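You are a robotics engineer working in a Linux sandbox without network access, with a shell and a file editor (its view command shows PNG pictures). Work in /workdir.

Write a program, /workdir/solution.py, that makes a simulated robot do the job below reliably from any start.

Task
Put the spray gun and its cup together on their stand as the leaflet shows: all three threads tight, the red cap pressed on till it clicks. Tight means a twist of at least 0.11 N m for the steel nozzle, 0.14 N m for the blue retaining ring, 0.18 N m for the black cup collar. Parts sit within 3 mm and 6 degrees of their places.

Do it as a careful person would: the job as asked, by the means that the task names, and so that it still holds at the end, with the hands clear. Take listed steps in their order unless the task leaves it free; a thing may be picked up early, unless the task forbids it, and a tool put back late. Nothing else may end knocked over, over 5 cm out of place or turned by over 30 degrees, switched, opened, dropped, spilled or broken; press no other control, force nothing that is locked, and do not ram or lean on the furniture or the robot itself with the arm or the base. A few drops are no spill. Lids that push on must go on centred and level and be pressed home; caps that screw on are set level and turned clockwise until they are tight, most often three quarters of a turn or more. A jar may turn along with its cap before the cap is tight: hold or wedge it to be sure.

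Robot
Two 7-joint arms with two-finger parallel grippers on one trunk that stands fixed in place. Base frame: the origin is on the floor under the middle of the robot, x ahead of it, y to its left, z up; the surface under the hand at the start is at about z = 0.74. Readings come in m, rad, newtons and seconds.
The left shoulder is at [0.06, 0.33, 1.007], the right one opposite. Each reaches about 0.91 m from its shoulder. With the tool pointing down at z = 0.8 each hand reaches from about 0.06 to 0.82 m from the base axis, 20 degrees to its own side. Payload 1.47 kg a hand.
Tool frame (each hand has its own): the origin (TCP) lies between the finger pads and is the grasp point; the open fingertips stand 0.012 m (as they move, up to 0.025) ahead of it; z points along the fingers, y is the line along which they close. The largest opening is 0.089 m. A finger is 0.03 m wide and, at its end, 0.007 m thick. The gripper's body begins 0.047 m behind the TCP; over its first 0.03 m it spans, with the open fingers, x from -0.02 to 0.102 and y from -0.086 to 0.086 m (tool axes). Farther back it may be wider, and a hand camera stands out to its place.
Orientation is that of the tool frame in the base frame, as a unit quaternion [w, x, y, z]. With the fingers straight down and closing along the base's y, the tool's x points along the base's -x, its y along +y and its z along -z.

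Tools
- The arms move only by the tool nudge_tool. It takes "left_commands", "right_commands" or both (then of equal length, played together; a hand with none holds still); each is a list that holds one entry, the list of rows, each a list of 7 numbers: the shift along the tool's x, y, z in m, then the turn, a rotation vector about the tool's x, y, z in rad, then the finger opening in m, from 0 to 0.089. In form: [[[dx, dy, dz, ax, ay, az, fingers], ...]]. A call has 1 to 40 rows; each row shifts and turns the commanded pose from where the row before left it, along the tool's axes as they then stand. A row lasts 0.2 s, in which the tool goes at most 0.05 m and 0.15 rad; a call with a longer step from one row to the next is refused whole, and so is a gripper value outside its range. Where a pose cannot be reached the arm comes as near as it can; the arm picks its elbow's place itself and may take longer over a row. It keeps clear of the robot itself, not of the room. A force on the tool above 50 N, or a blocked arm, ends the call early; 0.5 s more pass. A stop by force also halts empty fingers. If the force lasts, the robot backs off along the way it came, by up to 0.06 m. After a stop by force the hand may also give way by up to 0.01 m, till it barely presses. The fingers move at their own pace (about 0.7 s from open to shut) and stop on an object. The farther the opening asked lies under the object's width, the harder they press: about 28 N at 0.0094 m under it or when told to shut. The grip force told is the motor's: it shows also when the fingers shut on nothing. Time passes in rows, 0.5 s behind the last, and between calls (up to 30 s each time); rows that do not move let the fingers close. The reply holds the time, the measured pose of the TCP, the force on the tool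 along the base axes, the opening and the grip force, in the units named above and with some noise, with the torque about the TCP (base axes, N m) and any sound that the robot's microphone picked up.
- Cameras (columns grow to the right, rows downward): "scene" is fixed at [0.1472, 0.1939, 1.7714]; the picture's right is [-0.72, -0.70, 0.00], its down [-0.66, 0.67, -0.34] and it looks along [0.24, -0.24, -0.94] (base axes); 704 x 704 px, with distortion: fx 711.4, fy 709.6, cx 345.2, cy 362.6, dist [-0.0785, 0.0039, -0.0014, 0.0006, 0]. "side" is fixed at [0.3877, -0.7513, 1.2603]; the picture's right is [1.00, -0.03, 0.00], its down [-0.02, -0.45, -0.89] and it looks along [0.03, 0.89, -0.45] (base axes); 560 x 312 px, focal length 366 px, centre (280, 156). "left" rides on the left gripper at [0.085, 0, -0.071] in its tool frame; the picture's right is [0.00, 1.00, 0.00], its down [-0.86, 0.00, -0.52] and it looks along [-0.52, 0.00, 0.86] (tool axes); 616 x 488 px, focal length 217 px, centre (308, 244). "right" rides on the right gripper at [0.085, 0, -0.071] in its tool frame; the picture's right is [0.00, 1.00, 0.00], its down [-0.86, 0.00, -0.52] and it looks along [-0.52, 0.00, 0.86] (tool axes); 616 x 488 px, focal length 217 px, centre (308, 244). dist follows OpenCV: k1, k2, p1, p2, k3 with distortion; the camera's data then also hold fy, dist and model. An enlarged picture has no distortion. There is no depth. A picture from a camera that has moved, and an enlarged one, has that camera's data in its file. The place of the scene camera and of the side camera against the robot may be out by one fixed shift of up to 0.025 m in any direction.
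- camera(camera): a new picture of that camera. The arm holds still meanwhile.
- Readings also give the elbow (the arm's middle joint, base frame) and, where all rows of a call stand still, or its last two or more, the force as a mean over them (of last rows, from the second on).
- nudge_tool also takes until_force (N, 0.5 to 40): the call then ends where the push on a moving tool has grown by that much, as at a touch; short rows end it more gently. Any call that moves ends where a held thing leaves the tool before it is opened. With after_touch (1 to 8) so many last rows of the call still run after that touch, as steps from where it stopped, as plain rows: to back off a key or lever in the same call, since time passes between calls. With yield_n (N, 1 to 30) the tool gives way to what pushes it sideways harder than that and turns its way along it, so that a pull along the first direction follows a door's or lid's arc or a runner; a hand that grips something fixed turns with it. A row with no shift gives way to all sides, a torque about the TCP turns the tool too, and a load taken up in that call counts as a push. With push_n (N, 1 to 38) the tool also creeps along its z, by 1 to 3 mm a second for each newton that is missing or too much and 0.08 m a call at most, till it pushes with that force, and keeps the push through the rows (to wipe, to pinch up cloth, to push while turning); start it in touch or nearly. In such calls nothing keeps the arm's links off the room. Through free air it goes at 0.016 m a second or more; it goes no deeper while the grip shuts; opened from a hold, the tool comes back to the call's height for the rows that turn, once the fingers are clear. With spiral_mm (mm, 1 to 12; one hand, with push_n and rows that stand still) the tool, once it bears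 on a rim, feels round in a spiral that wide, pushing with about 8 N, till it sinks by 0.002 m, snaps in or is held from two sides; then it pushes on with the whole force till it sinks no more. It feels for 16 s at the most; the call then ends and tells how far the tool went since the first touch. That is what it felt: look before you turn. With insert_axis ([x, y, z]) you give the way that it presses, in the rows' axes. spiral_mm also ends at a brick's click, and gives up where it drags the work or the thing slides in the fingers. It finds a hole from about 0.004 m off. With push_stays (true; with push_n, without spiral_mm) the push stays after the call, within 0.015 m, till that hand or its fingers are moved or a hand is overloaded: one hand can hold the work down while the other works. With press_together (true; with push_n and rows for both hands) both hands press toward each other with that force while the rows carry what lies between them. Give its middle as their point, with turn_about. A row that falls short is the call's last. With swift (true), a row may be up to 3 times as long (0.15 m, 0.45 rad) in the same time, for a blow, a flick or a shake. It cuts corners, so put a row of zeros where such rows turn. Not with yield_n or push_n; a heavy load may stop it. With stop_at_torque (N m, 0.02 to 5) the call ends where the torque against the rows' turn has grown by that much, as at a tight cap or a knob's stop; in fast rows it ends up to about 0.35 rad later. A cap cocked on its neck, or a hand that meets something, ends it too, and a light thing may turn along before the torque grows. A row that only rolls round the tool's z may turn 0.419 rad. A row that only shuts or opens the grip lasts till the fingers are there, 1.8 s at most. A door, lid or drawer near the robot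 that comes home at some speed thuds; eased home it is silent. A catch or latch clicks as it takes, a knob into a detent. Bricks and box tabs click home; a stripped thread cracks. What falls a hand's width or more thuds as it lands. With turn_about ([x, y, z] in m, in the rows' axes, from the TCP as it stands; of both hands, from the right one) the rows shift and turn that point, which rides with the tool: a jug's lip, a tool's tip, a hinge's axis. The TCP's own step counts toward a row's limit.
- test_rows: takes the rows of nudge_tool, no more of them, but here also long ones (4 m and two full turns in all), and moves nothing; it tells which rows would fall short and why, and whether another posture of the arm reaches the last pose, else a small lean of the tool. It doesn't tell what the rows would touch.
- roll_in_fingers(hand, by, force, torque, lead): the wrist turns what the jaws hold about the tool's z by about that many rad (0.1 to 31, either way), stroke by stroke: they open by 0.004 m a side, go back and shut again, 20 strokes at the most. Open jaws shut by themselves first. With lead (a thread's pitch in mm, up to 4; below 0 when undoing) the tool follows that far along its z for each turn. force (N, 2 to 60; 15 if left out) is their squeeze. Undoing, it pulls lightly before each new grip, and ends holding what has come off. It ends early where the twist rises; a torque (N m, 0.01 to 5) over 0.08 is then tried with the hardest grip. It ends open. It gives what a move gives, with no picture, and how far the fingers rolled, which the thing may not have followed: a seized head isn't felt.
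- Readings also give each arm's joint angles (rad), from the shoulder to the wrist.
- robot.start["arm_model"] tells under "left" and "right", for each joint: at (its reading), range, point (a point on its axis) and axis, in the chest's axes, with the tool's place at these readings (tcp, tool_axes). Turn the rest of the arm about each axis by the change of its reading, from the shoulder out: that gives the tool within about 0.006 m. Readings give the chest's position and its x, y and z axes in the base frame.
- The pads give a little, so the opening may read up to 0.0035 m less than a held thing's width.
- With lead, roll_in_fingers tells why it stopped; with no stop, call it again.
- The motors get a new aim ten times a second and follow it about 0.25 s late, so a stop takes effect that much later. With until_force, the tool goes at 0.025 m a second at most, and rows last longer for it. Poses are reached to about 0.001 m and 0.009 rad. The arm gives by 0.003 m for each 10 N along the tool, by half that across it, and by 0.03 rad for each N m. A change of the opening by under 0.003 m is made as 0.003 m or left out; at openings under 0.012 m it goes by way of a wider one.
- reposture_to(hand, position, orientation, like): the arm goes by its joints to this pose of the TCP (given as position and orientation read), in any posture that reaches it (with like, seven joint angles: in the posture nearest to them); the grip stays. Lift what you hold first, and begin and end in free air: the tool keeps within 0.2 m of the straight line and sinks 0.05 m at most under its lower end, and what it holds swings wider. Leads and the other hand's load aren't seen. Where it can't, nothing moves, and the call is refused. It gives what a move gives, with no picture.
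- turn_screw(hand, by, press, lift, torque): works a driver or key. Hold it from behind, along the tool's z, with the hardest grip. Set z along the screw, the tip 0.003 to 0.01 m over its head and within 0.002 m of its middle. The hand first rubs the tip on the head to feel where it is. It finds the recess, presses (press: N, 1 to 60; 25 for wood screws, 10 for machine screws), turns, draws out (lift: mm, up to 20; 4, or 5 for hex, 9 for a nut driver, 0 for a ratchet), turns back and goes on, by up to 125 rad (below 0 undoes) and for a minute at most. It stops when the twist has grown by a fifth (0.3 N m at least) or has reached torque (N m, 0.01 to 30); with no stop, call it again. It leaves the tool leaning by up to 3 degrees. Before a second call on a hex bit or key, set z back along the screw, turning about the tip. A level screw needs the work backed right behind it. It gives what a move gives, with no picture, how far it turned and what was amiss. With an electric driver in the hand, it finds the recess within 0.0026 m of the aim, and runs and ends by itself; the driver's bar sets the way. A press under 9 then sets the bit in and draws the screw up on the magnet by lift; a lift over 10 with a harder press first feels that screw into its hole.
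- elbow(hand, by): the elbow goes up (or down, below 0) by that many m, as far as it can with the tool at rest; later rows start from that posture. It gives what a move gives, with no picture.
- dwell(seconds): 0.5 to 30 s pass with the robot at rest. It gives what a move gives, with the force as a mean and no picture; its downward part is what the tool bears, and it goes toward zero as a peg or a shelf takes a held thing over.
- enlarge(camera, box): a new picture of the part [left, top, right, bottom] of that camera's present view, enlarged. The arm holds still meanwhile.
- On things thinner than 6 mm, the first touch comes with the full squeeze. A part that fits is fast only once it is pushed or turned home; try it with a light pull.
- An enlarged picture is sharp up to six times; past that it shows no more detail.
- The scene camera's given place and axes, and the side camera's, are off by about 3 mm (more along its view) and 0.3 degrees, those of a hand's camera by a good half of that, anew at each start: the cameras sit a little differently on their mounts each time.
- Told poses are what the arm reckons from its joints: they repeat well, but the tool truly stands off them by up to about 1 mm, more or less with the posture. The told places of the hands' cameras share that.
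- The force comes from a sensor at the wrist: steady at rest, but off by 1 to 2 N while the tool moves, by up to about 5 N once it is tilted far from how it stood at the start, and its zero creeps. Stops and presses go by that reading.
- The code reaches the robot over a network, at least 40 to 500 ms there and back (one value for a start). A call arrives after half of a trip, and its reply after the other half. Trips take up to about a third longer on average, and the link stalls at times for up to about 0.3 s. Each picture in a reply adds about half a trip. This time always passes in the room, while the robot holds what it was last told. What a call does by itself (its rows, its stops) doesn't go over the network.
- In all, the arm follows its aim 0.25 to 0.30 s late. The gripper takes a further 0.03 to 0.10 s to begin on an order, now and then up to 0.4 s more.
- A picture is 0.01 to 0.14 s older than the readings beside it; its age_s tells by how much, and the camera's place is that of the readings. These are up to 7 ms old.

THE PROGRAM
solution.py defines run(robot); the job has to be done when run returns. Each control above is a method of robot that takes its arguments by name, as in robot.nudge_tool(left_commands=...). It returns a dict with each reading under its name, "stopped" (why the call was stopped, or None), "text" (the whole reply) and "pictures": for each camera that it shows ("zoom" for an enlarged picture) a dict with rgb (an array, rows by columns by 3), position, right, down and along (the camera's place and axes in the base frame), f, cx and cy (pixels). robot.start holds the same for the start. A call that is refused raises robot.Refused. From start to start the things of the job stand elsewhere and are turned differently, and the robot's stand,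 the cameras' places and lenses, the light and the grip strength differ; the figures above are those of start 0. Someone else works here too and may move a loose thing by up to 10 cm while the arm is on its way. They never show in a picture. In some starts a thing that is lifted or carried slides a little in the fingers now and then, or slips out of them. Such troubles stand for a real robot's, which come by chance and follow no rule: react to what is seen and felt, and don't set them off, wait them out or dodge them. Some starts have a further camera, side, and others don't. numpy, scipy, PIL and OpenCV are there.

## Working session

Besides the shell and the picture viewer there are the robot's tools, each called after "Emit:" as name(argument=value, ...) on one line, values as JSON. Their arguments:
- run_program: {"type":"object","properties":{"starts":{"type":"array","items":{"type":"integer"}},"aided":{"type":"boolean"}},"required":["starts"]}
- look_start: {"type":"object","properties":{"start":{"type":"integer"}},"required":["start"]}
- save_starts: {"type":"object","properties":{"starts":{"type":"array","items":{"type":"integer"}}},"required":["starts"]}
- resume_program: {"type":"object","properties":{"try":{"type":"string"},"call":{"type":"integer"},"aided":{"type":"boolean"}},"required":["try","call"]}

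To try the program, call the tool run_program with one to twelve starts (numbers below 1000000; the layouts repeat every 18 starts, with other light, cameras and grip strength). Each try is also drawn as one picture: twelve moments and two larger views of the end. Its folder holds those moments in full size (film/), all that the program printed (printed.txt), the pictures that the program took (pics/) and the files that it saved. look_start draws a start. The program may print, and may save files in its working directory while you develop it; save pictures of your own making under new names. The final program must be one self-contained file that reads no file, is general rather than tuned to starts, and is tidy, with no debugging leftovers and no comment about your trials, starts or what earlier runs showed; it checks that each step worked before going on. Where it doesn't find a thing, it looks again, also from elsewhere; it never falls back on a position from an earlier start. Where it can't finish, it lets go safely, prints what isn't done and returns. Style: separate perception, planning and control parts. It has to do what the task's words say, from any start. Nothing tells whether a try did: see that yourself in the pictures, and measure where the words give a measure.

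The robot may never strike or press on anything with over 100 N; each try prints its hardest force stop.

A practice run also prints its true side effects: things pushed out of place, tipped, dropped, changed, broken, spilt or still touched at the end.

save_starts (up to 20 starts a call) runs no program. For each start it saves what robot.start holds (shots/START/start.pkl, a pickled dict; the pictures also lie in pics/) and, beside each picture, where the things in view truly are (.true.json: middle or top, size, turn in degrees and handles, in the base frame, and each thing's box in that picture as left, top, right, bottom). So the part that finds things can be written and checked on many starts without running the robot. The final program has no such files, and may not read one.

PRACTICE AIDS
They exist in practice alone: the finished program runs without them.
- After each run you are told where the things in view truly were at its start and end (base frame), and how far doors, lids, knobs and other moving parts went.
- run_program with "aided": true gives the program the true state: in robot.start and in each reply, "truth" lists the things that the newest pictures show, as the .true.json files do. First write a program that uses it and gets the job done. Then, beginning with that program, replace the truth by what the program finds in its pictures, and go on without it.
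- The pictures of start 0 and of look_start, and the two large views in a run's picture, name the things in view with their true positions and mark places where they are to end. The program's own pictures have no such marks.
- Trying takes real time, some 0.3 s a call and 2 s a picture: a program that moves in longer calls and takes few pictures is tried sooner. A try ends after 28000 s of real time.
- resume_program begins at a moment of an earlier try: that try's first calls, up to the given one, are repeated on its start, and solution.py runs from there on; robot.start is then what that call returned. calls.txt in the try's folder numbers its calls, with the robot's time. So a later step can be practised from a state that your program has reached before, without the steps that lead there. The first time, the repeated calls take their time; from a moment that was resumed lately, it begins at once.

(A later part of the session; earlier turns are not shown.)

```bash
cd /workdir && cat src/a_geometry.py src/b_parts.py src/c_fitting.py
```

```text
"""Assemble the spray gun and its cup on their stand, in the leaflet's order."""

from dataclasses import dataclass
from itertools import cycle

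import cv2
import numpy as np
from scipy.optimize import least_squares
from scipy.spatial import cKDTree
from scipy.spatial.transform import Rotation

# =============================================================================
# Geometry
# =============================================================================

MM = 0.001
GOLDEN_ANGLE = np.pi * (3 - np.sqrt(5))
UP = np.array([0.0, 0.0, 1.0])
TOOL_DOWN = np.diag([-1.0, 1.0, -1.0])


def turn(vector):
    """Rotation matrix of a rotation vector."""
    return Rotation.from_rotvec(vector).as_matrix()


def turn_vector(matrix):
    return Rotation.from_matrix(matrix).as_rotvec()


def norm(vectors):
    return np.linalg.norm(vectors, axis=-1)


def unit(vectors):
    return vectors / np.maximum(norm(vectors), 1e-12)[..., None]


def heading(angle):
    return np.array([np.cos(angle), np.sin(angle), 0.0])


def wrap(angle, period=2 * np.pi):
    return (angle + period / 2) % period - period / 2


class Pose:
    """A frame: its origin and its axes (as columns) in a parent frame."""

    def __init__(self, origin, axes=None):
        self.origin = np.array(origin, float)
        self.axes = np.eye(3) if axes is None else np.array(axes, float)

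    def outward(self, points):
        return np.asarray(points) @ self.axes.T + self.origin

    def inward(self, points):
        return (np.asarray(points) - self.origin) @ self.axes

    def __mul__(self, other):
        return Pose(self.outward(other.origin), self.axes @ other.axes)

    def inverse(self):
        return Pose(-self.origin @ self.axes, self.axes.T)

    def shifted(self, shift):
        return Pose(self.origin + shift, self.axes)

    def at_height(self, z):
        return Pose([self.origin[0], self.origin[1], z], self.axes)

    @property
    def tilt(self):
        """Angle between the frame's z axis and the vertical line."""
        return float(np.arccos(min(1.0, abs(self.axes[2, 2]))))


class Shape:
    """A solid of revolution, given by its closed (radius, height) outline in mm."""

    CELL = 0.1 * MM

    def __init__(self, outline):
        self.outline = np.array(outline, float) * MM
        self.radius, self.height = self.outline.max(axis=0)
        self.low = self.outline[:, 1].min()
        cells = np.round((self.outline - [0, self.low]) / self.CELL).astype(np.int32)
        section = np.zeros((cells[:, 1].max() + 3, cells[:, 0].max() + 3), np.uint8)
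        cv2.fillPoly(section, [cells], 1)
        self.section = cv2.erode(section, np.ones((3, 3), np.uint8)).astype(bool)

    def inner_points(self, count):
        """Points that are spread evenly through the solid."""
        rows, columns = np.nonzero(self.section)
        volume = np.cumsum(columns + 0.5)
        chosen = np.searchsorted(volume, (np.arange(count) + 0.5) / count * volume[-1])
        radii, angles = columns[chosen] * self.CELL, np.arange(count) * GOLDEN_ANGLE
        return np.stack([radii * np.cos(angles), radii * np.sin(angles), rows[chosen] * self.CELL + self.low], 1)

    def skin(self, count):
        """Points that are spread evenly over the surface."""
        profile = np.linspace(self.outline, np.roll(self.outline, -1, axis=0), 200, axis=1)
        area = np.cumsum(profile[..., 0] * norm(profile[:, -1:] - profile[:, :1]))
        radii, heights = profile.reshape(-1, 2)[np.searchsorted(area, (np.arange(count) + 0.5) / count * area[-1])].T
        angles = np.arange(count) * GOLDEN_ANGLE
        return np.stack([radii * np.cos(angles), radii * np.sin(angles), heights], 1)

    def rims(self, spacing=3 * MM):
        """Points on the circles that the outline's corners sweep."""
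        return np.array([r * heading(angle) + z * UP for r, z in self.outline
                         for angle in np.linspace(0, 2 * np.pi, int(2 * np.pi * r / spacing) + 2)])

    def hang(self, axes):
        """How far the solid reaches below its origin when it has these axes."""
        return float((self.outline @ [norm(axes[2, :2]), -axes[2, 2]]).max())

    def hides(self, points, eye):
        """Which points does the solid hide from the eye? All in the solid's frame."""
        steps = np.arange(0.4 * MM, 2 * self.radius + self.height - self.low, 0.5 * MM)
        along = points[:, None] + unit(eye - points)[:, None] * steps[:, None]
        rows = np.round((along[..., 2] - self.low) / self.CELL).astype(int)
        columns = np.round(norm(along[..., :2]) / self.CELL).astype(int)
        last_row, last_column = np.array(self.section.shape) - 1
        inside = self.section[np.clip(rows, 0, last_row), np.minimum(columns, last_column)]
        return (inside & (rows > 0)).any(axis=1)

    def edges(self, eye, spacing=MM):
        """Points and directions of the creases and contours that the eye can see."""
        points, directions = [], []
        bearing, distance = np.arctan2(eye[1], eye[0]), max(norm(eye[:2]), 1e-6)
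        for (r, z), (next_r, next_z) in zip(self.outline, np.roll(self.outline, -1, axis=0)):
            if r > 0:
                angles = np.linspace(0, 2 * np.pi, max(16, int(2 * np.pi * r / spacing)), endpoint=False)
                c, s = np.cos(angles), np.sin(angles)
                points.append(np.stack([r * c, r * s, np.full_like(c, z)], 1))
                directions.append(np.stack([-s, c, 0 * c], 1))
            if next_z - z > 2 * MM and r > 0:
                cosine = (r + (next_r - r) / (next_z - z) * (eye[2] - z)) / distance
                for angle in bearing + np.arccos(cosine) * np.array([-1, 1]) if abs(cosine) < 1 else []:
                    start, end = r * heading(angle) + z * UP, next_r * heading(angle) + next_z * UP
                    shares = np.linspace(0, 1, max(3, int(norm(end - start) / spacing) + 2))[1:-1, None]
                    points.append(start + shares * (end - start))
                    directions.append(np.tile(unit(end - start), (len(shares), 1)))
        points, directions = np.concatenate(points), np.concatenate(directions)
        seen = ~self.hides(points, eye)
        return points[seen], directions[seen]


def grid_over(area, step, z):
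    """Level grid of points between a low and a high corner."""
    xs, ys = (np.linspace(low, high, round((high - low) / step) + 1) for low, high in np.transpose(area)[:2])
    return np.stack(np.meshgrid(xs, ys, [z], indexing="ij"), -1)[:, :, 0]


def box_points(box):
    """Points all over the top of a box and at its lower corners."""
    top = grid_over(box, 4 * MM, box[1][2])
    return np.concatenate([top.reshape(-1, 3), top[[0, 0, -1, -1], [0, -1, 0, -1]] - UP * (box[1][2] - box[0][2])])


def fingertip_lead(opening):
    """How far the fingertips stand ahead of the TCP; the fingers swing on a linkage."""
    return np.sqrt(0.055 ** 2 - (opening / 2 - 0.0089) ** 2) - 0.030


def hand_boxes(opening):
    """The hand as boxes (low corner, high corner) in the tool frame: fingertips first, the camera last."""
    tip, pad = fingertip_lead(opening), opening / 2
    finger = [((-0.015, pad, tip - 0.011), (0.015, pad + 0.007, tip)),
              ((-0.015, pad, tip - 0.040), (0.015, pad + 0.0135, tip - 0.010)),
              ((-0.015, pad, tip - 0.056), (0.015, pad + 0.022, tip - 0.040)),
              ((-0.009, pad, tip - 0.095), (0.009, pad + 0.036, tip - 0.052)),
              ((-0.009, pad, tip - 0.095), (0.009, pad + 0.050, tip - 0.060))]
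    fingers = [box for low, high in finger
               for box in ((low, high), ((low[0], -high[1], low[2]), (high[0], -low[1], high[2])))]
    body = [((-0.030, -0.055, -0.100), (0.030, 0.055, -0.048)),
            ((-0.038, -0.052, -0.160), (0.038, 0.052, -0.100)),
            ((-0.050, -0.055, -0.230), (0.050, 0.055, -0.160)),
            ((-0.059, -0.020, -0.122), (-0.030, 0.020, -0.081)),
            ((0.030, -0.010, -0.130), (0.080, 0.010, -0.090)),
            ((0.068, -0.021, -0.102), (0.110, 0.021, -0.062))]
    return np.array(fingers + body)


def boxes_hide(boxes, points, eye):
    """Which points do the boxes hide from the eye? All in the boxes' frame."""
    way = (points - eye)[:, None]
    way = np.where(np.abs(way) < 1e-9, 1e-9, way)
    first, second = (boxes[:, 0] - eye) / way, (boxes[:, 1] - eye) / way
    enter, leave = np.minimum(first, second).max(-1), np.maximum(first, second).min(-1)
    return ((enter < leave) & (enter < 1) & (leave > 0)).any(axis=1)


# =============================================================================
# The things of the job
# =============================================================================

BENCH = 0.740
PLATE = BENCH + 0.008
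NECK = BENCH + 0.144
SEAT_FROM_GUN = 0.1045
PITCH = 0.0015
THREAD_TURN = 3 * 2 * np.pi


@dataclass(frozen=True, eq=False)
class Part:
    """A loose part. Lengths are in m; the colour is (brightness, red - green, green - blue) against wood."""

    name: str
    shape: Shape
    colour: tuple
    clarity: float          # share of its outline's edges that a picture usually shows
    width: float            # between the jaws
    tips: float             # height of the fingertips over its foot while it is held
    home: str               # "gun" or "seat"
    rest: float             # height of its foot over that of its home once it is fitted
    entry: float            # height of its foot over that of its home as it starts to go on
    perch: float = 0.0      # height of its foot over the bench where it is kept
    twist: float = 0.0      # torque that makes its thread tight
    room: float = -1.0      # height over its home down to which the fingertips have room; it slides on by itself
    ledge: float = 0.0      # height of a rim of its own that lies under the fingertips

    @property
    def middle(self):
        return UP * self.shape.height / 2

    @property
    def size(self):
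        """Radius of the ball round its middle that holds it."""
        return float(np.hypot(self.shape.radius, self.shape.height / 2))

    def fits_between(self, opening):
        return -0.0035 < opening - self.width < 0.003


GUN_HEAD = Shape([(0, -30), (16.5, -30), (16.5, -18), (7.5, -18), (7.5, -1.2), (6.5, 0), (5.7, 0),
                  (4.9, -1.2), (4.9, -28), (0, -28)])
CUP_SEAT = Shape([(26.3, 0), (30.9, 0), (30.9, 12.8), (29.9, 13.8), (27.9, 13.8), (26.3, 12.3)])

HORN_TOP = np.array([(7.1, -3.3, 36.7), (11.6, -3.3, 36.7), (11.6, 3.3, 36.7), (7.1, 3.3, 36.7)]) * MM

# The parts block round the needle's axis, with x towards the gasket: its upper deck, lower deck and rails.
BLOCK_BOXES = np.array([[(-0.070, -0.020, BENCH), (0.020, 0.020, BENCH + 0.016)],
                        [(0.020, -0.020, BENCH), (0.080, 0.020, BENCH + 0.008)],
                        [(0.047, -0.020, BENCH), (0.063, 0.020, BENCH + 0.016)]])

# In the stand's frame, which has the gun on its z axis and x towards the seat; boxes by low and high corner.
STAND_MIDDLE, STAND_HALF_SIZE = 0.011, np.array([0.139, 0.042])
BENCH_TOP = np.array([(-0.318, -0.330), (0.450, 0.226)])
STAND_BOXES = np.array([[(-0.128, -0.042, BENCH), (0.150, 0.042, PLATE)],
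                        [(-0.150, -0.010, 0.775), (-0.110, 0.010, 0.815)],
                        [(-0.115, -0.016, PLATE), (-0.075, 0.016, 0.832)],
                        [(-0.080, -0.012, 0.790), (-0.015, 0.012, 0.845)],
                        [(0.015, -0.011, 0.790), (0.042, 0.011, 0.847)],
                        [(-0.019, -0.019, PLATE), (0.019, 0.019, 0.800)],
                        [(-0.014, -0.014, 0.800), (0.014, 0.014, 0.855)],
                        [(-0.010, 0.010, 0.780), (0.010, 0.030, 0.800)]])

SPRING = Part("needle spring", Shape([(3.2, 0), (4.5, 0), (4.5, 24), (3.2, 24)]),
              (-0.27, -0.07, -0.12), 0.6, 0.009, 0.010, "gun", -0.070, 0.0, room=0.0015)
NEEDLE = Part("paint needle", Shape([(0, 0), (4.5, 0), (4.5, 33), (2, 35), (2, 54), (0.7, 59), (0, 59)]),
              (-0.72, 0.22, 0.64), 0.6, 0.009, 0.015, "gun", -0.046, 0.0, perch=0.006, room=0.0015)
GASKET = Part("white gasket", Shape([(7.9, 0.6), (15, 0.6), (15, 2.4), (7.9, 2.4)]),
              (0.42, -0.13, -0.20), 0.95, 0.030, -0.004, "gun", -0.018, 0.0, perch=0.016, room=-0.0175)
BAFFLE = Part("black baffle ring", Shape([(7.9, 0.7), (15, 0.7), (15, 8.3), (14.3, 9), (7.9, 9)]),
              (-0.63, -0.09, -0.17), 0.87, 0.030, 0.002, "gun", -0.015, 0.0)
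NOZZLE = Part("steel nozzle", Shape([(0, 0), (10.5, 0), (10.5, 11), (6, 15), (5.2, 21), (1.2, 24), (0, 24)]),
              (-0.25, -0.08, -0.14), 0.72, 0.021, 0.003, "gun", -0.006, -0.0015, twist=0.11)
AIR_CAP = Part("brass air cap", Shape([(0, 0), (15.4, 0), (15.4, 4), (13.5, 4), (13.5, 24), (11, 28),
                                       (1.8, 28), (1.8, 22), (0, 22)]),
               (-0.38, 0.12, 0.75), 0.75, 0.027, 0.007, "gun", -0.006, 0.005, ledge=0.0045)
RING = Part("blue retaining ring", Shape([(17.1, 0), (20.5, 0), (21.2, 1), (21.2, 23.9), (19.8, 25.5),
                                          (13.9, 25.5), (13.9, 21.7), (17.1, 21.7)]),
            (-0.65, -0.58, -0.62), 0.8, 0.043, 0.005, "gun", -0.024, -0.0195, twist=0.14)
CUP = Part("grey outer cup", Shape([(0, 0), (24, 0), (25.8, 1.7), (25.8, 63.8), (23.6, 63.8), (22.6, 62.8),
                                    (22.6, 4.3), (0, 4.3)]),
           (-0.42, -0.12, -0.17), 0.75, 0.051, 0.040, "seat", 0.0, 0.014)
LINER = Part("white cup liner", Shape([(0, 0), (20, 0), (22.1, 2.8), (22.1, 56), (25.2, 56), (25.2, 57.8),
                                       (20.4, 57.8), (19.6, 56.8), (19.6, 3.4), (0, 3.4)]),
             (0.03, -0.09, -0.14), 0.82, 0.049, 0.044, "seat", 0.008, 0.064, room=0.066)
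STRAINER = Part("green strainer", Shape([(0, 0), (19.2, 0), (19.2, 6), (25.4, 6), (25.4, 8), (18, 8), (18, 12),
                                         (17, 13), (16, 13), (16, 7), (6, 7), (6, 21), (5, 22), (0, 22)]),
                (-0.35, -0.44, 0.06), 0.75, 0.012, 0.014, "seat", 0.060, 0.066, ledge=0.013)
LID = Part("yellow cup lid", Shape([(0, 0), (25.4, 0), (25.4, 3), (21.4, 3), (21.4, 18), (8, 24), (8, 36),
                                    (4.3, 36), (4.3, 20), (0, 20)]),
           (-0.18, 0.05, 0.70), 0.85, 0.043, 0.0055, "seat", 0.068, 0.073, ledge=0.004)
COLLAR = Part("black cup collar", Shape([(25.9, 0), (29, 0), (29.8, 1), (29.8, 14.7), (28.8, 15.7), (22, 15.7),
                                         (22, 12.1), (25.9, 12.1)]),
              (-0.85, -0.08, -0.15), 0.87, 0.060, 0.003, "seat", 0.0577, 0.0622, twist=0.18)
RED_CAP = Part("red spout cap", Shape([(0, 0), (10.9, 0), (10.9, 14.5), (9.5, 16.5), (0, 16.5)]),
               (-0.44, 0.70, -0.13), 0.82, 0.022, 0.003, "seat", 0.0968, 0.104)

LEAFLET_ORDER = (SPRING, NEEDLE, GASKET, BAFFLE, NOZZLE, AIR_CAP, RING, CUP, LINER, STRAINER, LID, COLLAR, RED_CAP)


# =============================================================================
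# Perception: fitting shapes to pictures
# =============================================================================

def sample(image, pixels):
    """Values of an image at (column, row) places; the border is repeated."""
    flat = (pixels.reshape(-1, 2) - 0.5).astype(np.float32)
    grid = np.resize(flat, (-(-len(flat) // 1024), 1024, 2))
    values = cv2.remap(image, grid, None, cv2.INTER_LINEAR, borderMode=cv2.BORDER_REPLICATE)
    return values.reshape(-1, *image.shape[2:])[:len(flat)].reshape(pixels.shape[:-1] + image.shape[2:])


def camera_axes(picture):
    return Rotation.from_matrix(np.stack([picture["right"], picture["down"], picture["along"]], 1)).as_matrix()


class View:
    """A picture of a hand's camera, with the pose of that hand and its opening."""

    def __init__(self, picture, tool, opening, mount_error):
        self.picture, self.rgb = picture, picture["rgb"]
        self.focal = picture["f"]
        self.centre = np.array([picture["cx"], picture["cy"]])
        self.size = np.array(self.rgb.shape[1::-1])
        self.told = Pose(picture["position"], camera_axes(picture))
        self.tool, self.opening = tool, opening
        self.camera = self.corrected(mount_error)
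        self._tensors = {}

    def corrected(self, mount_error):
        """The camera's pose, given its shift and turn on the mount in its own axes."""
        return self.told * Pose(mount_error[:3], turn(mount_error[3:]))

    def project(self, points, camera=None):
        local = (camera or self.camera).inward(points)
        return self.centre + self.focal * local[..., :2] / np.maximum(local[..., 2:], 1e-3)

    def pixels_per_metre(self, point):
        return self.focal / max(self.camera.inward(point)[2], 1e-3)

    def shows(self, points, margin=0.5 * MM):
        """Which points lie inside the picture and are not hidden by the hand itself?"""
        pixels = self.project(points)
        inside = ((pixels > 3) & (pixels < self.size - 3)).all(axis=-1)
        boxes = hand_boxes(self.opening)[:-2] + np.array([-margin, margin])[:, None]
        return inside & ~boxes_hide(boxes, self.tool.inward(points), self.tool.inward(self.camera.origin))

    def outlines(self, bodies, margin=3):
        """Mask of the picture's pixels that are covered by convex bodies, each given by its points."""
        mask = np.zeros(self.rgb.shape[:2], np.uint8)
        for body in bodies:
            cv2.fillConvexPoly(mask, cv2.convexHull(np.round(self.project(body)).astype(np.int32)), 1)
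        return cv2.dilate(mask, np.ones((2 * margin + 1,) * 2, np.uint8)).astype(np.float32)

    def contrast(self, pixels, normals, blur):
        """Squared colour gradient across and along an edge, in units of the picture's grain."""
        blur = round(blur * 4) / 4
        if blur not in self._tensors:
            image = cv2.GaussianBlur(np.log(self.rgb.astype(np.float32) + 25), (0, 0), blur)
            dx, dy = (cv2.Sobel(image, cv2.CV_32F, *order, scale=blur / 8) for order in ((1, 0), (0, 1)))
            tensor = np.stack([(dx * dx).sum(2), (dx * dy).sum(2), (dy * dy).sum(2)], 2)
            self._tensors[blur] = tensor / (3 * np.median(tensor[..., 0] + tensor[..., 2]) + 0.025 ** 2)
        xx, xy, yy = np.moveaxis(sample(self._tensors[blur], pixels), -1, 0)
        across = np.maximum(xx * normals[..., 0] ** 2 + 2 * xy * normals[..., 0] * normals[..., 1]
                            + yy * normals[..., 1] ** 2, 0)
        return across, xx + yy - across

    def edge_score(self, pixels, normals, blur):
        """Near 1 on a clear edge with this normal, near -1 on one that crosses it."""
        across, along = self.contrast(pixels, normals, blur)
        return (across - along) / (across + along + 2 * np.sqrt(across) + 1)


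@dataclass
class Fit:
    pose: Pose
    support: float          # share of the expected edges that the pictures show


def expected_edges(view, shape, pose, others=(), spacing=MM):
    """Edge points of a posed shape (in its own frame) that a view shows, and their normals in it."""
    points, directions = shape.edges(pose.inward(view.camera.origin), spacing)
    world = pose.outward(points)
    seen = view.shows(world)
    for other, other_pose in others:
        seen &= ~other.hides(other_pose.inward(world), other_pose.inward(view.camera.origin))
    along = unit(view.project(pose.outward(points + 0.1 * MM * directions)) - view.project(world))
    return points[seen], np.stack([-along[seen, 1], along[seen, 0]], 1)


def edge_scores(view, shape, pose, shifts, step, others=()):
    """How well the shape's edges meet edges of the picture, for each shift of its pose."""
    points, normals = expected_edges(view, shape, pose, others, max(2 * step, shape.radius / 8))
    if len(points) < 12:
        return np.zeros(len(shifts))
    blur = np.clip(0.5 * step * view.pixels_per_metre(pose.origin), 1.0, 6.0)
    return view.edge_score(view.project(pose.outward(points) + shifts[:, None]), normals, blur).mean(axis=1)


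def search(views, shape, pose, reach, others=(), directions=np.eye(3)[:2]):
    """Shift the pose along two directions, by up to reach, to where the edges fit best."""
    while True:
        step = max(reach / 12, 0.25 * MM)
        line = np.arange(-np.ceil(reach / step), np.ceil(reach / step) + 1) * step
        shifts = np.stack(np.meshgrid(line, line), -1).reshape(-1, 2) @ directions
        scores = sum(edge_scores(view, shape, pose, shifts, step, others) for view in views)
        pose = pose.shifted(shifts[np.argmax(scores)])
        if step < 0.5 * MM:
            return pose
        reach = 2.5 * step


def snap(view, shape, pose, reach, others=()):
    """Find, for each expected edge point, the picture's edge within reach of it."""
    points, normals = expected_edges(view, shape, pose, others)
    if not len(points):
        return points, normals, normals, np.zeros(0)
    reach = max(reach * view.pixels_per_metre(pose.origin), 1.5)
    offsets = np.linspace(-reach, reach, 25)
    pixels = view.project(pose.outward(points))
    across, along = view.contrast(pixels[:, None] + normals[:, None] * offsets[:, None], normals[:, None], 1.25)
    strength = np.sqrt(across)
    inner = strength[:, 1:-1]
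    peaks = (inner > strength[:, :-2]) & (inner >= strength[:, 2:]) & (across > 3 * along)[:, 1:-1]
    trust = peaks * inner ** 2 / (inner ** 2 + 1)
    best = np.argmax(trust * np.sqrt(inner) * np.exp(-1.5 * (offsets[1:-1] / reach) ** 2), axis=1)
    rows = np.arange(len(points))
    before, at, after = (strength[rows, best + k] for k in range(3))
    fraction = np.clip(0.5 * (before - after) / np.minimum(before - 2 * at + after, -1e-9), -0.5, 0.5)
    found = offsets[best + 1] + fraction * (offsets[1] - offsets[0])
    return points, normals, pixels + normals * found[:, None], trust[rows, best]


def edge_misfit(view, matches, pose, camera=None):
    """Weighted distances (in units of 0.15 mm) between expected and found edges."""
    points, normals, found, trust = matches
    gaps = ((view.project(pose.outward(points), camera) - found) * normals).sum(axis=1)
    return np.sqrt(trust) * gaps / max(0.15 * MM * view.pixels_per_metre(pose.origin), 0.5)


def support(views, shape, pose, others=()):
    trust = np.concatenate([snap(view, shape, pose, 0.4 * MM, others)[3] for view in views])
    return float(trust.mean()) if len(trust) >= 20 else 0.0


def refine(views, shape, start, height_slack=0.0, tilt_slack=0.0, others=()):
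    """Least-squares pose of a shape; the slacks tell how far its height and tilt may be off."""
    slack = np.array([0.02, 0.02, height_slack, tilt_slack, tilt_slack])
    free = slack > 0

    def posed(values):
        change = np.zeros(6)
        change[:5][free] = values * slack[free]
        return Pose(start.origin + change[:3], turn(change[3:]) @ start.axes)

    def misfit(values):
        pose = posed(values)
        return np.concatenate([edge_misfit(v, m, pose) for v, m in zip(views, matches)] + [values] * 4)

    values = np.zeros(free.sum())
    for reach in (1.0 * MM, 0.7 * MM, 0.5 * MM, 0.4 * MM):
        matches = [snap(view, shape, posed(values), reach, others) for view in views]
        values = least_squares(misfit, values, loss="cauchy", x_scale="jac", max_nfev=12).x
    return Fit(posed(values), support(views, shape, posed(values), others))


def locate(views, shape, guess, reach, height_slack=0.0, tilt_slack=0.0, others=()):
    return refine(views, shape, search(views, shape, guess, reach, others), height_slack, tilt_slack, others)


class Marks:
    """The edges that a hand's camera shows on a part just gripped; they tell later how far it has slid."""

    BLUR = 1.5

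    def __init__(self, view, shape, pose):
        skin = shape.skin(12000)
        points = pose.outward(skin[~shape.hides(skin, pose.inward(view.camera.origin))])
        points = points[view.shows(points, margin=-MM)]
        angles = np.radians(np.arange(35, 146, 10))
        normals = np.stack([np.cos(angles), np.sin(angles)], 1)
        scores = view.edge_score(view.project(points)[:, None], normals, self.BLUR)
        best = np.argsort(-scores.max(axis=1))[:len(points) // 10]
        self.points, self.normals = view.tool.inward(points[best]), normals[scores[best].argmax(axis=1)]
        self.score = scores[best].max(axis=1).mean()

    def slide(self, view):
        """How far down the marks have gone, and how well they match there."""
        slides = np.arange(-5, 22, 0.25) * MM
        pixels = view.project(view.tool.outward(self.points) - slides[:, None, None] * UP)
        scores = view.edge_score(pixels, self.normals, self.BLUR).mean(axis=1)
        return slides[np.argmax(scores)], scores.max() / self.score
```

```bash
cd /workdir && cat src/d_survey.py src/d_tipped.py src/e_bench.py src/g_reach.py
```

```text
# =============================================================================
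# Perception: finding the things on the bench
# =============================================================================

BENCH_AREA = np.array([[0.24, -0.42], [0.96, 0.54]])
WOOD = np.array([150.0, 125.0, 95.0])


class Overview(View):
    """Overlapping enlargements from one place, joined and balanced so that the bench has a standard colour."""

    def __init__(self, tiles):
        focal = tiles[0].focal
        corners = np.array([(np.array([0 * t.size, t.size]) - t.centre) * focal / t.focal for t in tiles])
        centre, size = -corners[:, 0].min(axis=0), np.ptp(corners.reshape(-1, 2), axis=0).astype(int)
        canvas = np.full((size[1], size[0], 3), np.nan, np.float32)
        rays = (np.stack(np.meshgrid(*map(np.arange, size)), -1) + 0.5 - centre) / focal
        for tile in tiles:
            pixels = rays * tile.focal + tile.centre
            covered = ((pixels > 0) & (pixels < tile.size)).all(axis=-1)
            colours, before = sample(tile.rgb.astype(np.float32), pixels[covered]), canvas[covered]
            shared = ~np.isnan(before[:, 0])
            if shared.any():
                colours *= np.median((before[shared] + 1) / (colours[shared] + 1), axis=0)
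            canvas[covered] = np.where(shared[:, None], before, colours)
        picture = {**tiles[0].picture, "rgb": np.nan_to_num(canvas), "f": focal, "cx": centre[0], "cy": centre[1]}
        super().__init__(picture, tiles[0].tool, tiles[0].opening, np.zeros(6))
        self.camera = tiles[0].camera
        middle = grid_over(np.array([[0.38, -0.28], [0.68, 0.40]]), 5 * MM, BENCH).reshape(-1, 3)
        self.rgb *= WOOD / np.median(sample(self.rgb, self.project(middle[self.shows(middle)])), axis=0)
        red, green, blue = cv2.split(np.log((cv2.GaussianBlur(self.rgb, (0, 0), 1) + 8) / (WOOD + 8)))
        self.tints = np.stack([(red + green + blue) / 3, red - green, green - blue], -1).astype(np.float32)

    def tints_at(self, points):
        """Colours against wood at points in space; zero where the picture does not show them."""
        flat = points.reshape(-1, 3)
        return (sample(self.tints, self.project(flat)) * self.shows(flat)[:, None]).reshape(points.shape)

    def colour_misfit(self, part, feet):
        """Squared distance, in tolerances, of the colour found from the part's, if it stood at these feet."""
        found = sample(self.tints, self.project(feet[..., None, :] + part.shape.inner_points(24))).mean(axis=-2)
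        tolerance = np.array([0.17, 0.025, 0.03]) + np.array([0.15, 0.15, 0.2]) * np.hypot(*part.colour[1:])
        return (((found - part.colour) / tolerance) ** 2).sum(axis=-1)

    def likely_places(self, part, stand, covered, count=3):
        """Where colour and edges suggest that the part stands, outside the covered pixels; best first."""
        coarse = 3 * MM
        middles = stand.outward(grid_over(BENCH_TOP, coarse, BENCH + part.perch + part.shape.height / 2)).reshape(-1, 3)
        feet = middles[sample(covered, self.project(middles)) < 0.5] - part.middle
        feet = feet[norm(self.tints_at(feet + part.shape.inner_points(1))[:, 1:]) > 0.04]
        misfits = self.colour_misfit(part, feet)
        feet, misfits = feet[misfits < 9], misfits[misfits < 9]
        fine = grid_over(np.array([[-1, -1], [1, 1]]) * coarse / 4, coarse / 2, 0).reshape(-1, 3)
        cells = np.floor(feet[:, :2] / 0.06) @ [1, 1000]
        places, scores = [np.zeros((0, 3))], [np.zeros(0)]
        for cell in np.unique(cells):
            middle = feet[cells == cell].mean(axis=0)
            places.append((feet[cells == cell][:, None] + fine).reshape(-1, 3))
            scores.append(edge_scores(self, part.shape, Pose(middle), places[-1] - middle, coarse / 2)
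                          - np.repeat(misfits[cells == cell], len(fine)) / 60)
        places, scores, best = np.concatenate(places), np.concatenate(scores), []
        while len(best) < count and len(scores) and scores.max() > 0.05:
            best.append(places[np.argmax(scores)])
            apart = norm(places - best[-1]) > part.shape.radius + 4 * MM
            places, scores = places[apart], scores[apart]
        return best


def find_plate(overviews):
    """The middle and the heading (up to a half turn) of the stand's grey plate."""
    step = 3 * MM
    points = grid_over(BENCH_AREA, step, PLATE)
    grey = np.mean([np.clip(-view.tints_at(points)[..., 2] / 0.1, 0, 1) for view in overviews], axis=0) ** 2
    offsets = grid_over(np.array([[-55, -55], [55, 55]]) * step, step, 0)
    best = (-np.inf,)
    for angle in np.radians(np.arange(0, 180, 3)):
        outside = (np.abs(offsets @ turn(UP * angle))[..., :2] - STAND_HALF_SIZE).max(axis=-1)
        inner, outer = (outside < 0) & (outside > -0.015), (outside > 0) & (outside < 0.012)
        score = cv2.filter2D(grey, -1, inner / inner.sum() - outer / outer.sum())
        best = max(best, (score.max(), angle, np.argmax(score)))
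    return points.reshape(-1, 3)[best[2]], best[1]


def find_stand(overviews):
    """The stand's frame: on the floor under the gun's axis, with x towards the cup's seat."""
    middle, angle = find_plate(overviews)
    fits = []
    for towards_seat in (angle, angle + np.pi):
        guess = Pose(middle - STAND_MIDDLE * heading(towards_seat), turn(UP * towards_seat))
        fits += [locate([view], GUN_HEAD, guess.at_height(NECK), 0.012) for view in overviews]
    best = max(fits, key=lambda fit: fit.support)
    return best.pose.at_height(0) if best.support > 0.5 else None


def calibrate(views, landmarks):
    """A camera's error on its mount and the places of some landmarks, from views all round them.

    The landmarks are (shape, rough place) pairs of known height; each view comes with its landmark's index.
    Returns None unless the views agree.
    """
    rays = []
    for view, index in views:
        shape, place = landmarks[index]
        fit = locate([view], shape, Pose(place), 0.010)
        if fit.support > 0.35:
            rays.append((view, index, unit(view.camera.inward(fit.pose.origin))))

    def places(values):
        return [place + np.append(shift, 0) for (_, place), shift in zip(landmarks, values[6:].reshape(-1, 2))]

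    def misfit(values):
        gaps = [np.cross(ray, view.corrected(values[:6]).inward(places(values)[index])) for view, index, ray in rays]
        return np.concatenate([np.ravel(gaps) / (0.3 * MM), values[:3] / 0.004, values[3:6] / 0.006])

    if min(sum(index == k for _, index, _ in rays) for k in range(len(landmarks))) < 2:
        return None
    result = least_squares(misfit, np.zeros(6 + 2 * len(landmarks)), x_scale=MM, loss="soft_l1")
    agreed = np.median(norm(result.fun[:-6].reshape(-1, 3))) < 2
    return (result.x[:6], places(result.x)) if agreed else None


def sightings(overviews, part, stand, covered):
    """Poses at which the overviews seem to show a part; a support of 1 stands for a usual, clear sight."""
    def rated(view, pose):
        pose = search([view], part.shape, pose, 2 * MM)
        edges = support([view], part.shape, pose) / part.clarity
        return Fit(pose, max(edges - view.colour_misfit(part, pose.origin) / 50, 0))

    fits = []
    for finder in overviews:
        for place in finder.likely_places(part, stand, covered[finder]):
            first = rated(finder, Pose(place))
            if first.support < 0.6:
                continue
            ray = first.pose.origin + UP * part.shape.height / 2 - finder.camera.origin
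            options = []
            on_plate = (np.abs(stand.inward(place)[:2] - [STAND_MIDDLE, 0]) < STAND_HALF_SIZE + 0.01).all()
            for rise in {0.0, -part.perch, (PLATE - BENCH) * on_plate - part.perch}:
                pose = first.pose.shifted(ray * rise / ray[2])
                second = max([rated(view, pose).support for view in overviews if view is not finder], default=0)
                options.append(Fit(pose, 0.7 * first.support + 0.3 * max(second, 0.4) - 0.04 * (rise != 0)))
            fits.append(max(options, key=lambda fit: fit.support))
    return fits


def find_parts(overviews, parts, stand, bodies):
    """Poses of those parts that the overviews show beside the known bodies; plain ones are sought first."""
    found, bodies = {}, list(bodies)
    for part in sorted(parts, key=lambda part: -np.hypot(*part.colour[1:]) * part.shape.radius):
        covered = {view: view.outlines(bodies, 0) for view in overviews}
        best = max(sightings(overviews, part, stand, covered), key=lambda fit: fit.support, default=None)
        if best and best.support > 0.63:
            found[part] = best.pose
            bodies.append(best.pose.outward(part.shape.rims()))
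    return found


def find_sheets(overviews, stand, bodies):
    """Points on whatever is made of paper or card, taken to lean back like the leaflet."""
    step = 6 * MM
    points = stand.outward(grid_over(BENCH_TOP + [[0, -0.10], [0.05, 0]], step, BENCH))
    paper = np.zeros(points.shape[:2], np.uint8)
    for view in overviews:
        bright, red, yellow = np.moveaxis(view.tints_at(points), -1, 0)
        pale = (bright > -0.1) & (yellow < -0.06) & (red > -0.2) & (sample(view.outlines(bodies), view.project(points)) == 0)
        _, labels, statistics, _ = cv2.connectedComponentsWithStats(pale.astype(np.uint8))
        paper |= pale & (statistics[labels, 2:4].max(axis=-1) * step > 0.15)
    count, labels = cv2.connectedComponents(paper)
    sheets = []
    for label in range(1, count):
        sheet = np.zeros_like(paper)
        cv2.fillConvexPoly(sheet, cv2.convexHull(cv2.findNonZero((labels == label).astype(np.uint8))), 1)
        heights = np.minimum(2 * step * cv2.distanceTransform(sheet, cv2.DIST_L2, 5), 0.26)
        sheets.append((points + UP * heights[..., None])[sheet > 0])
    return sheets


def find_clutter(overviews, stand, bodies):
    """Points on top of the low things that are neither bare bench nor one of the known bodies."""
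    points = stand.outward(grid_over(BENCH_TOP, 3 * MM, BENCH + 0.012))
    bare = strange = np.zeros(points.shape[:2], bool)
    for view in overviews:
        odd = norm(view.tints_at(points)[..., 1:]) > 0.08
        bare = bare | (~odd & view.shows(points.reshape(-1, 3)).reshape(odd.shape))
        strange = strange | (odd & (sample(view.outlines(bodies, 5), view.project(points)) == 0))
    solid = cv2.morphologyEx((strange & ~bare).astype(np.uint8), cv2.MORPH_OPEN, np.ones((4, 4), np.uint8))
    return points[solid > 0] + UP * 0.004


def measure_part(views, part, guess, reach, heights, others):
    """The fit of an upright part in the last of some close views, or None; the parallax picks one of the heights."""
    pose = search(views[-1:], part.shape, guess, reach, others)
    if len(views) > 1:
        ray = pose.origin + part.middle - views[-1].camera.origin
        fits = [refine(views, part.shape, pose.shifted(ray * (z - pose.origin[2]) / ray[2]), others=others) for z in heights]
        pose = max(fits, key=lambda fit: fit.support).pose
    fit = refine(views[-1:], part.shape, pose, others=others)
    return fit if fit.support > 0.5 * part.clarity else None


def height_on_axis(view, part, place, others):
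    """By how much a part on a known axis stands above its place, and the support for that."""
    rises = np.arange(-4, 2000 * (part.entry - part.rest + 0.012)) * MM / 2
    play = grid_over(np.array([[-0.5, -0.5], [0.5, 0.5]]) * MM, 0.5 * MM, 0).reshape(-1, 3)
    best = Fit(place, 0.0)
    for band in np.array_split(rises, len(rises) // 10):
        middle = place.shifted(UP * band.mean())
        shifts = (play + (band - band.mean())[:, None, None] * UP).reshape(-1, 3)
        pose = middle.shifted(shifts[np.argmax(edge_scores(view, part.shape, middle, shifts, 0.4 * MM, others))])
        best = max(best, Fit(pose, support([view], part.shape, pose, others)), key=lambda fit: fit.support)
    return best.pose.origin[2] - place.origin[2], best.support


def horn_heading(views, cap):
    """The direction (up to a half turn) in which the air cap's two horns lie."""
    starts = np.concatenate([HORN_TOP, HORN_TOP * [-1, -1, 1]])
    ends = np.roll(starts.reshape(2, 4, 3), 1, axis=1).reshape(8, 3)
    points = starts + np.linspace(0.1, 0.9, 7)[:, None, None] * (ends - starts)
    play = grid_over(np.array([[-1, -1], [1, 1]]) * MM, 0.2 * MM, 0).reshape(-1, 1, 1, 3)

    def score(view, pose):
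        along = unit(view.project(pose.outward(ends)) - view.project(pose.outward(starts)))
        blur = np.clip(0.3 * MM * view.pixels_per_metre(cap.origin), 1, 4)
        scores = view.edge_score(view.project(pose.outward(points) + play), along[:, ::-1] * [-1, 1], blur)
        return scores.mean(axis=(1, 2)).max()

    angles = np.radians(np.arange(0, 180, 0.5))
    return max(angles, key=lambda angle: sum(score(view, Pose(cap.origin, turn(UP * angle))) for view in views))


# =============================================================================
# Perception: parts that have fallen
# =============================================================================

def attitudes(count):
    """Frames whose z axes are spread evenly over all directions."""
    tilts = np.arccos(np.linspace(1, -1, count))
    return [turn(UP * index * GOLDEN_ANGLE) @ turn([0, tilt, 0]) for index, tilt in enumerate(tilts)]


def fit_anyhow(views, part, point, reach, others):
    """The pose of a part that lies near a point in any attitude, from close views."""
    def best_shifted(middle, axes, shifts, step):
        pose = Pose(middle - axes @ part.middle, axes)
        scores = np.mean([edge_scores(view, part.shape, pose, shifts, step, others) for view in views], axis=0)
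        return Fit(pose.shifted(shifts[np.argmax(scores)]), scores.max())

    def polished(fit, step):
        cube = np.stack(np.meshgrid(*[(-1, 0, 1)] * 3), -1).reshape(-1, 3)
        turns = [turn(way * step / part.size) for way in cube[cube[:, 2] == 0]]
        for _ in range(3):
            fit = max((best_shifted(fit.pose.outward(part.middle), fit.pose.axes @ more, cube * step, step)
                       for more in turns), key=lambda fit: fit.support)
        return fit

    step, fits = part.size / 6, []
    level = grid_over(np.array([[-reach, -reach], [reach, reach]]), step, 0).reshape(-1, 3)
    shifts = np.concatenate([level + UP * rise for rise in np.arange(0, 0.017, step)])
    for axes in attitudes(300):
        resting = np.append(point[:2], BENCH + part.shape.hang(axes) + axes[2] @ part.middle)
        fits.append(best_shifted(resting, axes, shifts, step))
    for count in (24, 8, 4):
        fits.sort(key=lambda fit: -fit.support)
        unlike = [fit for index, fit in enumerate(fits)
                  if all(fit.pose.axes[:, 2] @ better.pose.axes[:, 2] < 0.97 for better in fits[:index])]
        step = max(step / 2, 0.5 * MM)
        fits = [polished(fit, step) for fit in unlike[:count]]
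    return max(fits, key=lambda fit: fit.support)


# =============================================================================
# What is known of the bench
# =============================================================================

class Bench:
    """Where the stand, the parts and everything else that may be in the way are."""

    def __init__(self, stand):
        self.stand = stand
        self.loose = {}
        self.fitted = []
        self.block = None
        self.sheets, self.clutter = [], np.zeros((0, 3))

    @property
    def stand_heading(self):
        return np.arctan2(*self.stand.axes[1::-1, 0])

    def home(self, name):
        return self.stand.outward([0, 0, NECK] if name == "gun" else [SEAT_FROM_GUN, 0, PLATE])

    def place_of(self, part):
        return Pose(self.home(part.home) + UP * part.rest)

    def is_on_stand(self, part):
        """Is the part fitted, or does it at least sit over its place?"""
        over = part in self.loose and norm((self.loose[part].origin - self.home(part.home))[:2]) < 0.005
        return over or part in self.fitted

    def solids(self, without=None):
        """The round things, as (shape, pose) pairs."""
        return ([(GUN_HEAD, Pose(self.home("gun"))), (CUP_SEAT, Pose(self.home("seat")))]
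                + [(part.shape, self.place_of(part)) for part in self.fitted if part is not without]
                + [(part.shape, pose) for part, pose in self.loose.items() if part is not without])

    def solids_near(self, point, without=None, distance=0.09):
        return [(shape, pose) for shape, pose in self.solids(without) if norm((pose.origin - point)[:2]) < distance]

    def bodies(self, without=None):
        """The stand and the parts as convex bodies, the stand's plate first."""
        return ([self.stand.outward(box_points(box)) for box in STAND_BOXES]
                + [pose.outward(shape.rims()) for shape, pose in self.solids(without)])

    def obstacles(self, without=None):
        """Points on top of all that stands on the bench."""
        low = [self.clutter]
        if self.block:
            beside = (np.abs(self.block.inward(self.clutter)[:, :2] - [0.005, 0]) > [0.085, 0.03]).any(axis=1)
            low = [self.clutter[beside]] + [self.block.outward(box_points(box)) for box in BLOCK_BOXES]
        return np.concatenate(self.bodies(without) + self.sheets + low)

    def surface_at(self, point):
        """The height of the bench, the stand's plate or the parts block at a point."""
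        tops = [high[2] for frame, boxes in ((self.stand, STAND_BOXES[:1]), (self.block, BLOCK_BOXES)) if frame
                for low, high in boxes if ((low < frame.inward(point)) & (frame.inward(point) < high))[:2].all()]
        return max(tops, default=BENCH)

    def top_at(self, home):
        """The height of what has been put together at the gun or in the seat."""
        return max(pose.origin[2] + shape.height for shape, pose in self.solids_near(self.home(home), distance=2 * MM))

    def survey(self, overviews, parts):
        """Find these parts, and all else that stands about, afresh; a hidden part keeps its last place."""
        last_seen = {part: self.loose.pop(part) for part in parts if part in self.loose}
        printed = [sheet * [1, 1, 0] + UP * BENCH for sheet in find_sheets(overviews, self.stand, self.bodies())]
        for ignored in (printed, []):
            missing = [part for part in parts if part not in self.loose]
            self.loose.update(find_parts(overviews, missing, self.stand, self.bodies()[1:] + ignored))
        self.loose = {**last_seen, **self.loose}
        self.sheets = find_sheets(overviews, self.stand, self.bodies())
        self.clutter = find_clutter(overviews, self.stand, self.bodies())
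        if NEEDLE in self.loose and GASKET in self.loose:
            way = self.loose[GASKET].origin - self.loose[NEEDLE].origin
            if abs(norm(way) - 0.056) < 0.006:
                self.block = Pose(self.loose[NEEDLE].origin * [1, 1, 0], turn(UP * np.arctan2(way[1], way[0])))


# =============================================================================
# Planning: what an arm can reach
# =============================================================================

WIDE_OPEN = 0.089


def tool_axes(camera_heading, lean=np.zeros(3)):
    """A hand that points down with its camera towards a heading, then leant by a rotation vector."""
    return turn(lean) @ turn(UP * (camera_heading - np.pi)) @ TOOL_DOWN


def heading_and_lean(axes):
    axis = np.cross(-UP, axes[:, 2])
    lean = unit(axis) * np.arctan2(norm(axis), -axes[2, 2])
    camera_side = turn(-lean) @ axes[:, 0]
    return np.arctan2(camera_side[1], camera_side[0]), lean


class Reach:
    """An arm's workspace. Its wrist's roll runs from 0 to 2 pi; at both ends the camera faces the shoulder."""

    ROLL_MARGIN = 0.4

    def __init__(self, side, model, chest):
        joints = np.array(model["point"])
        self.side = side
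        self.shoulder = joints[0] + chest
        self.span = norm(joints[3] - joints[0]) + norm(joints[4] - joints[3]) - 0.012
        wrist = (np.array(model["tool_axes"]) @ (joints[4] - model["tcp"]))
        self.wrist_back, self.wrist_aside = abs(wrist[2]), norm(wrist[:2])

    def bearing(self, point):
        return np.arctan2(*(point - self.shoulder)[1::-1])

    def spare(self, pose):
        """How much farther the arm could stretch at this pose."""
        way = pose.inward(self.shoulder) + [0, 0, self.wrist_back]
        return self.span - np.hypot(norm(way[:2]) - self.wrist_aside, way[2])

    def drawn_in(self, pose):
        """The pose, drawn level towards the shoulder as far as needed to be in reach."""
        for _ in range(3):
            pose = pose.shifted(heading(self.bearing(pose.origin)) * min(self.spare(pose), 0))
        return pose

    def roll_of(self, pose):
        return (self.bearing(pose.origin) + np.pi - heading_and_lean(pose.axes)[0]) % (2 * np.pi)

    def roll_towards(self, goal, present):
        """The roll at a goal; just past the nominal end of the range, the wrist stays on its present side."""
        roll = self.roll_of(goal)
        near = present + wrap(roll - present)
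        return near if -0.15 < near < 2 * np.pi + 0.15 else roll

    def pose(self, point, roll, lean=np.zeros(3)):
        return Pose(point, tool_axes(self.bearing(np.asarray(point)) + np.pi - roll, lean))

    def between(self, start, start_roll, goal, step):
        """Poses on the straight line from one pose to the next, a row apart."""
        goal_roll = self.roll_towards(goal, start_roll)
        start_lean, goal_lean = heading_and_lean(start.axes)[1], heading_and_lean(goal.axes)[1]
        swing = self.bearing(goal.origin) - self.bearing(start.origin) - (goal_roll - start_roll)
        count = int(max(norm(goal.origin - start.origin) / step,
                        (abs(swing) + norm(goal_lean - start_lean)) / 0.12)) + 1
        first = heading_and_lean(start.axes)[0]
        return [Pose(start.origin + share * (goal.origin - start.origin),
                     tool_axes(first + share * swing, start_lean + share * (goal_lean - start_lean)))
                for share in np.arange(1, count + 1) / count]
```

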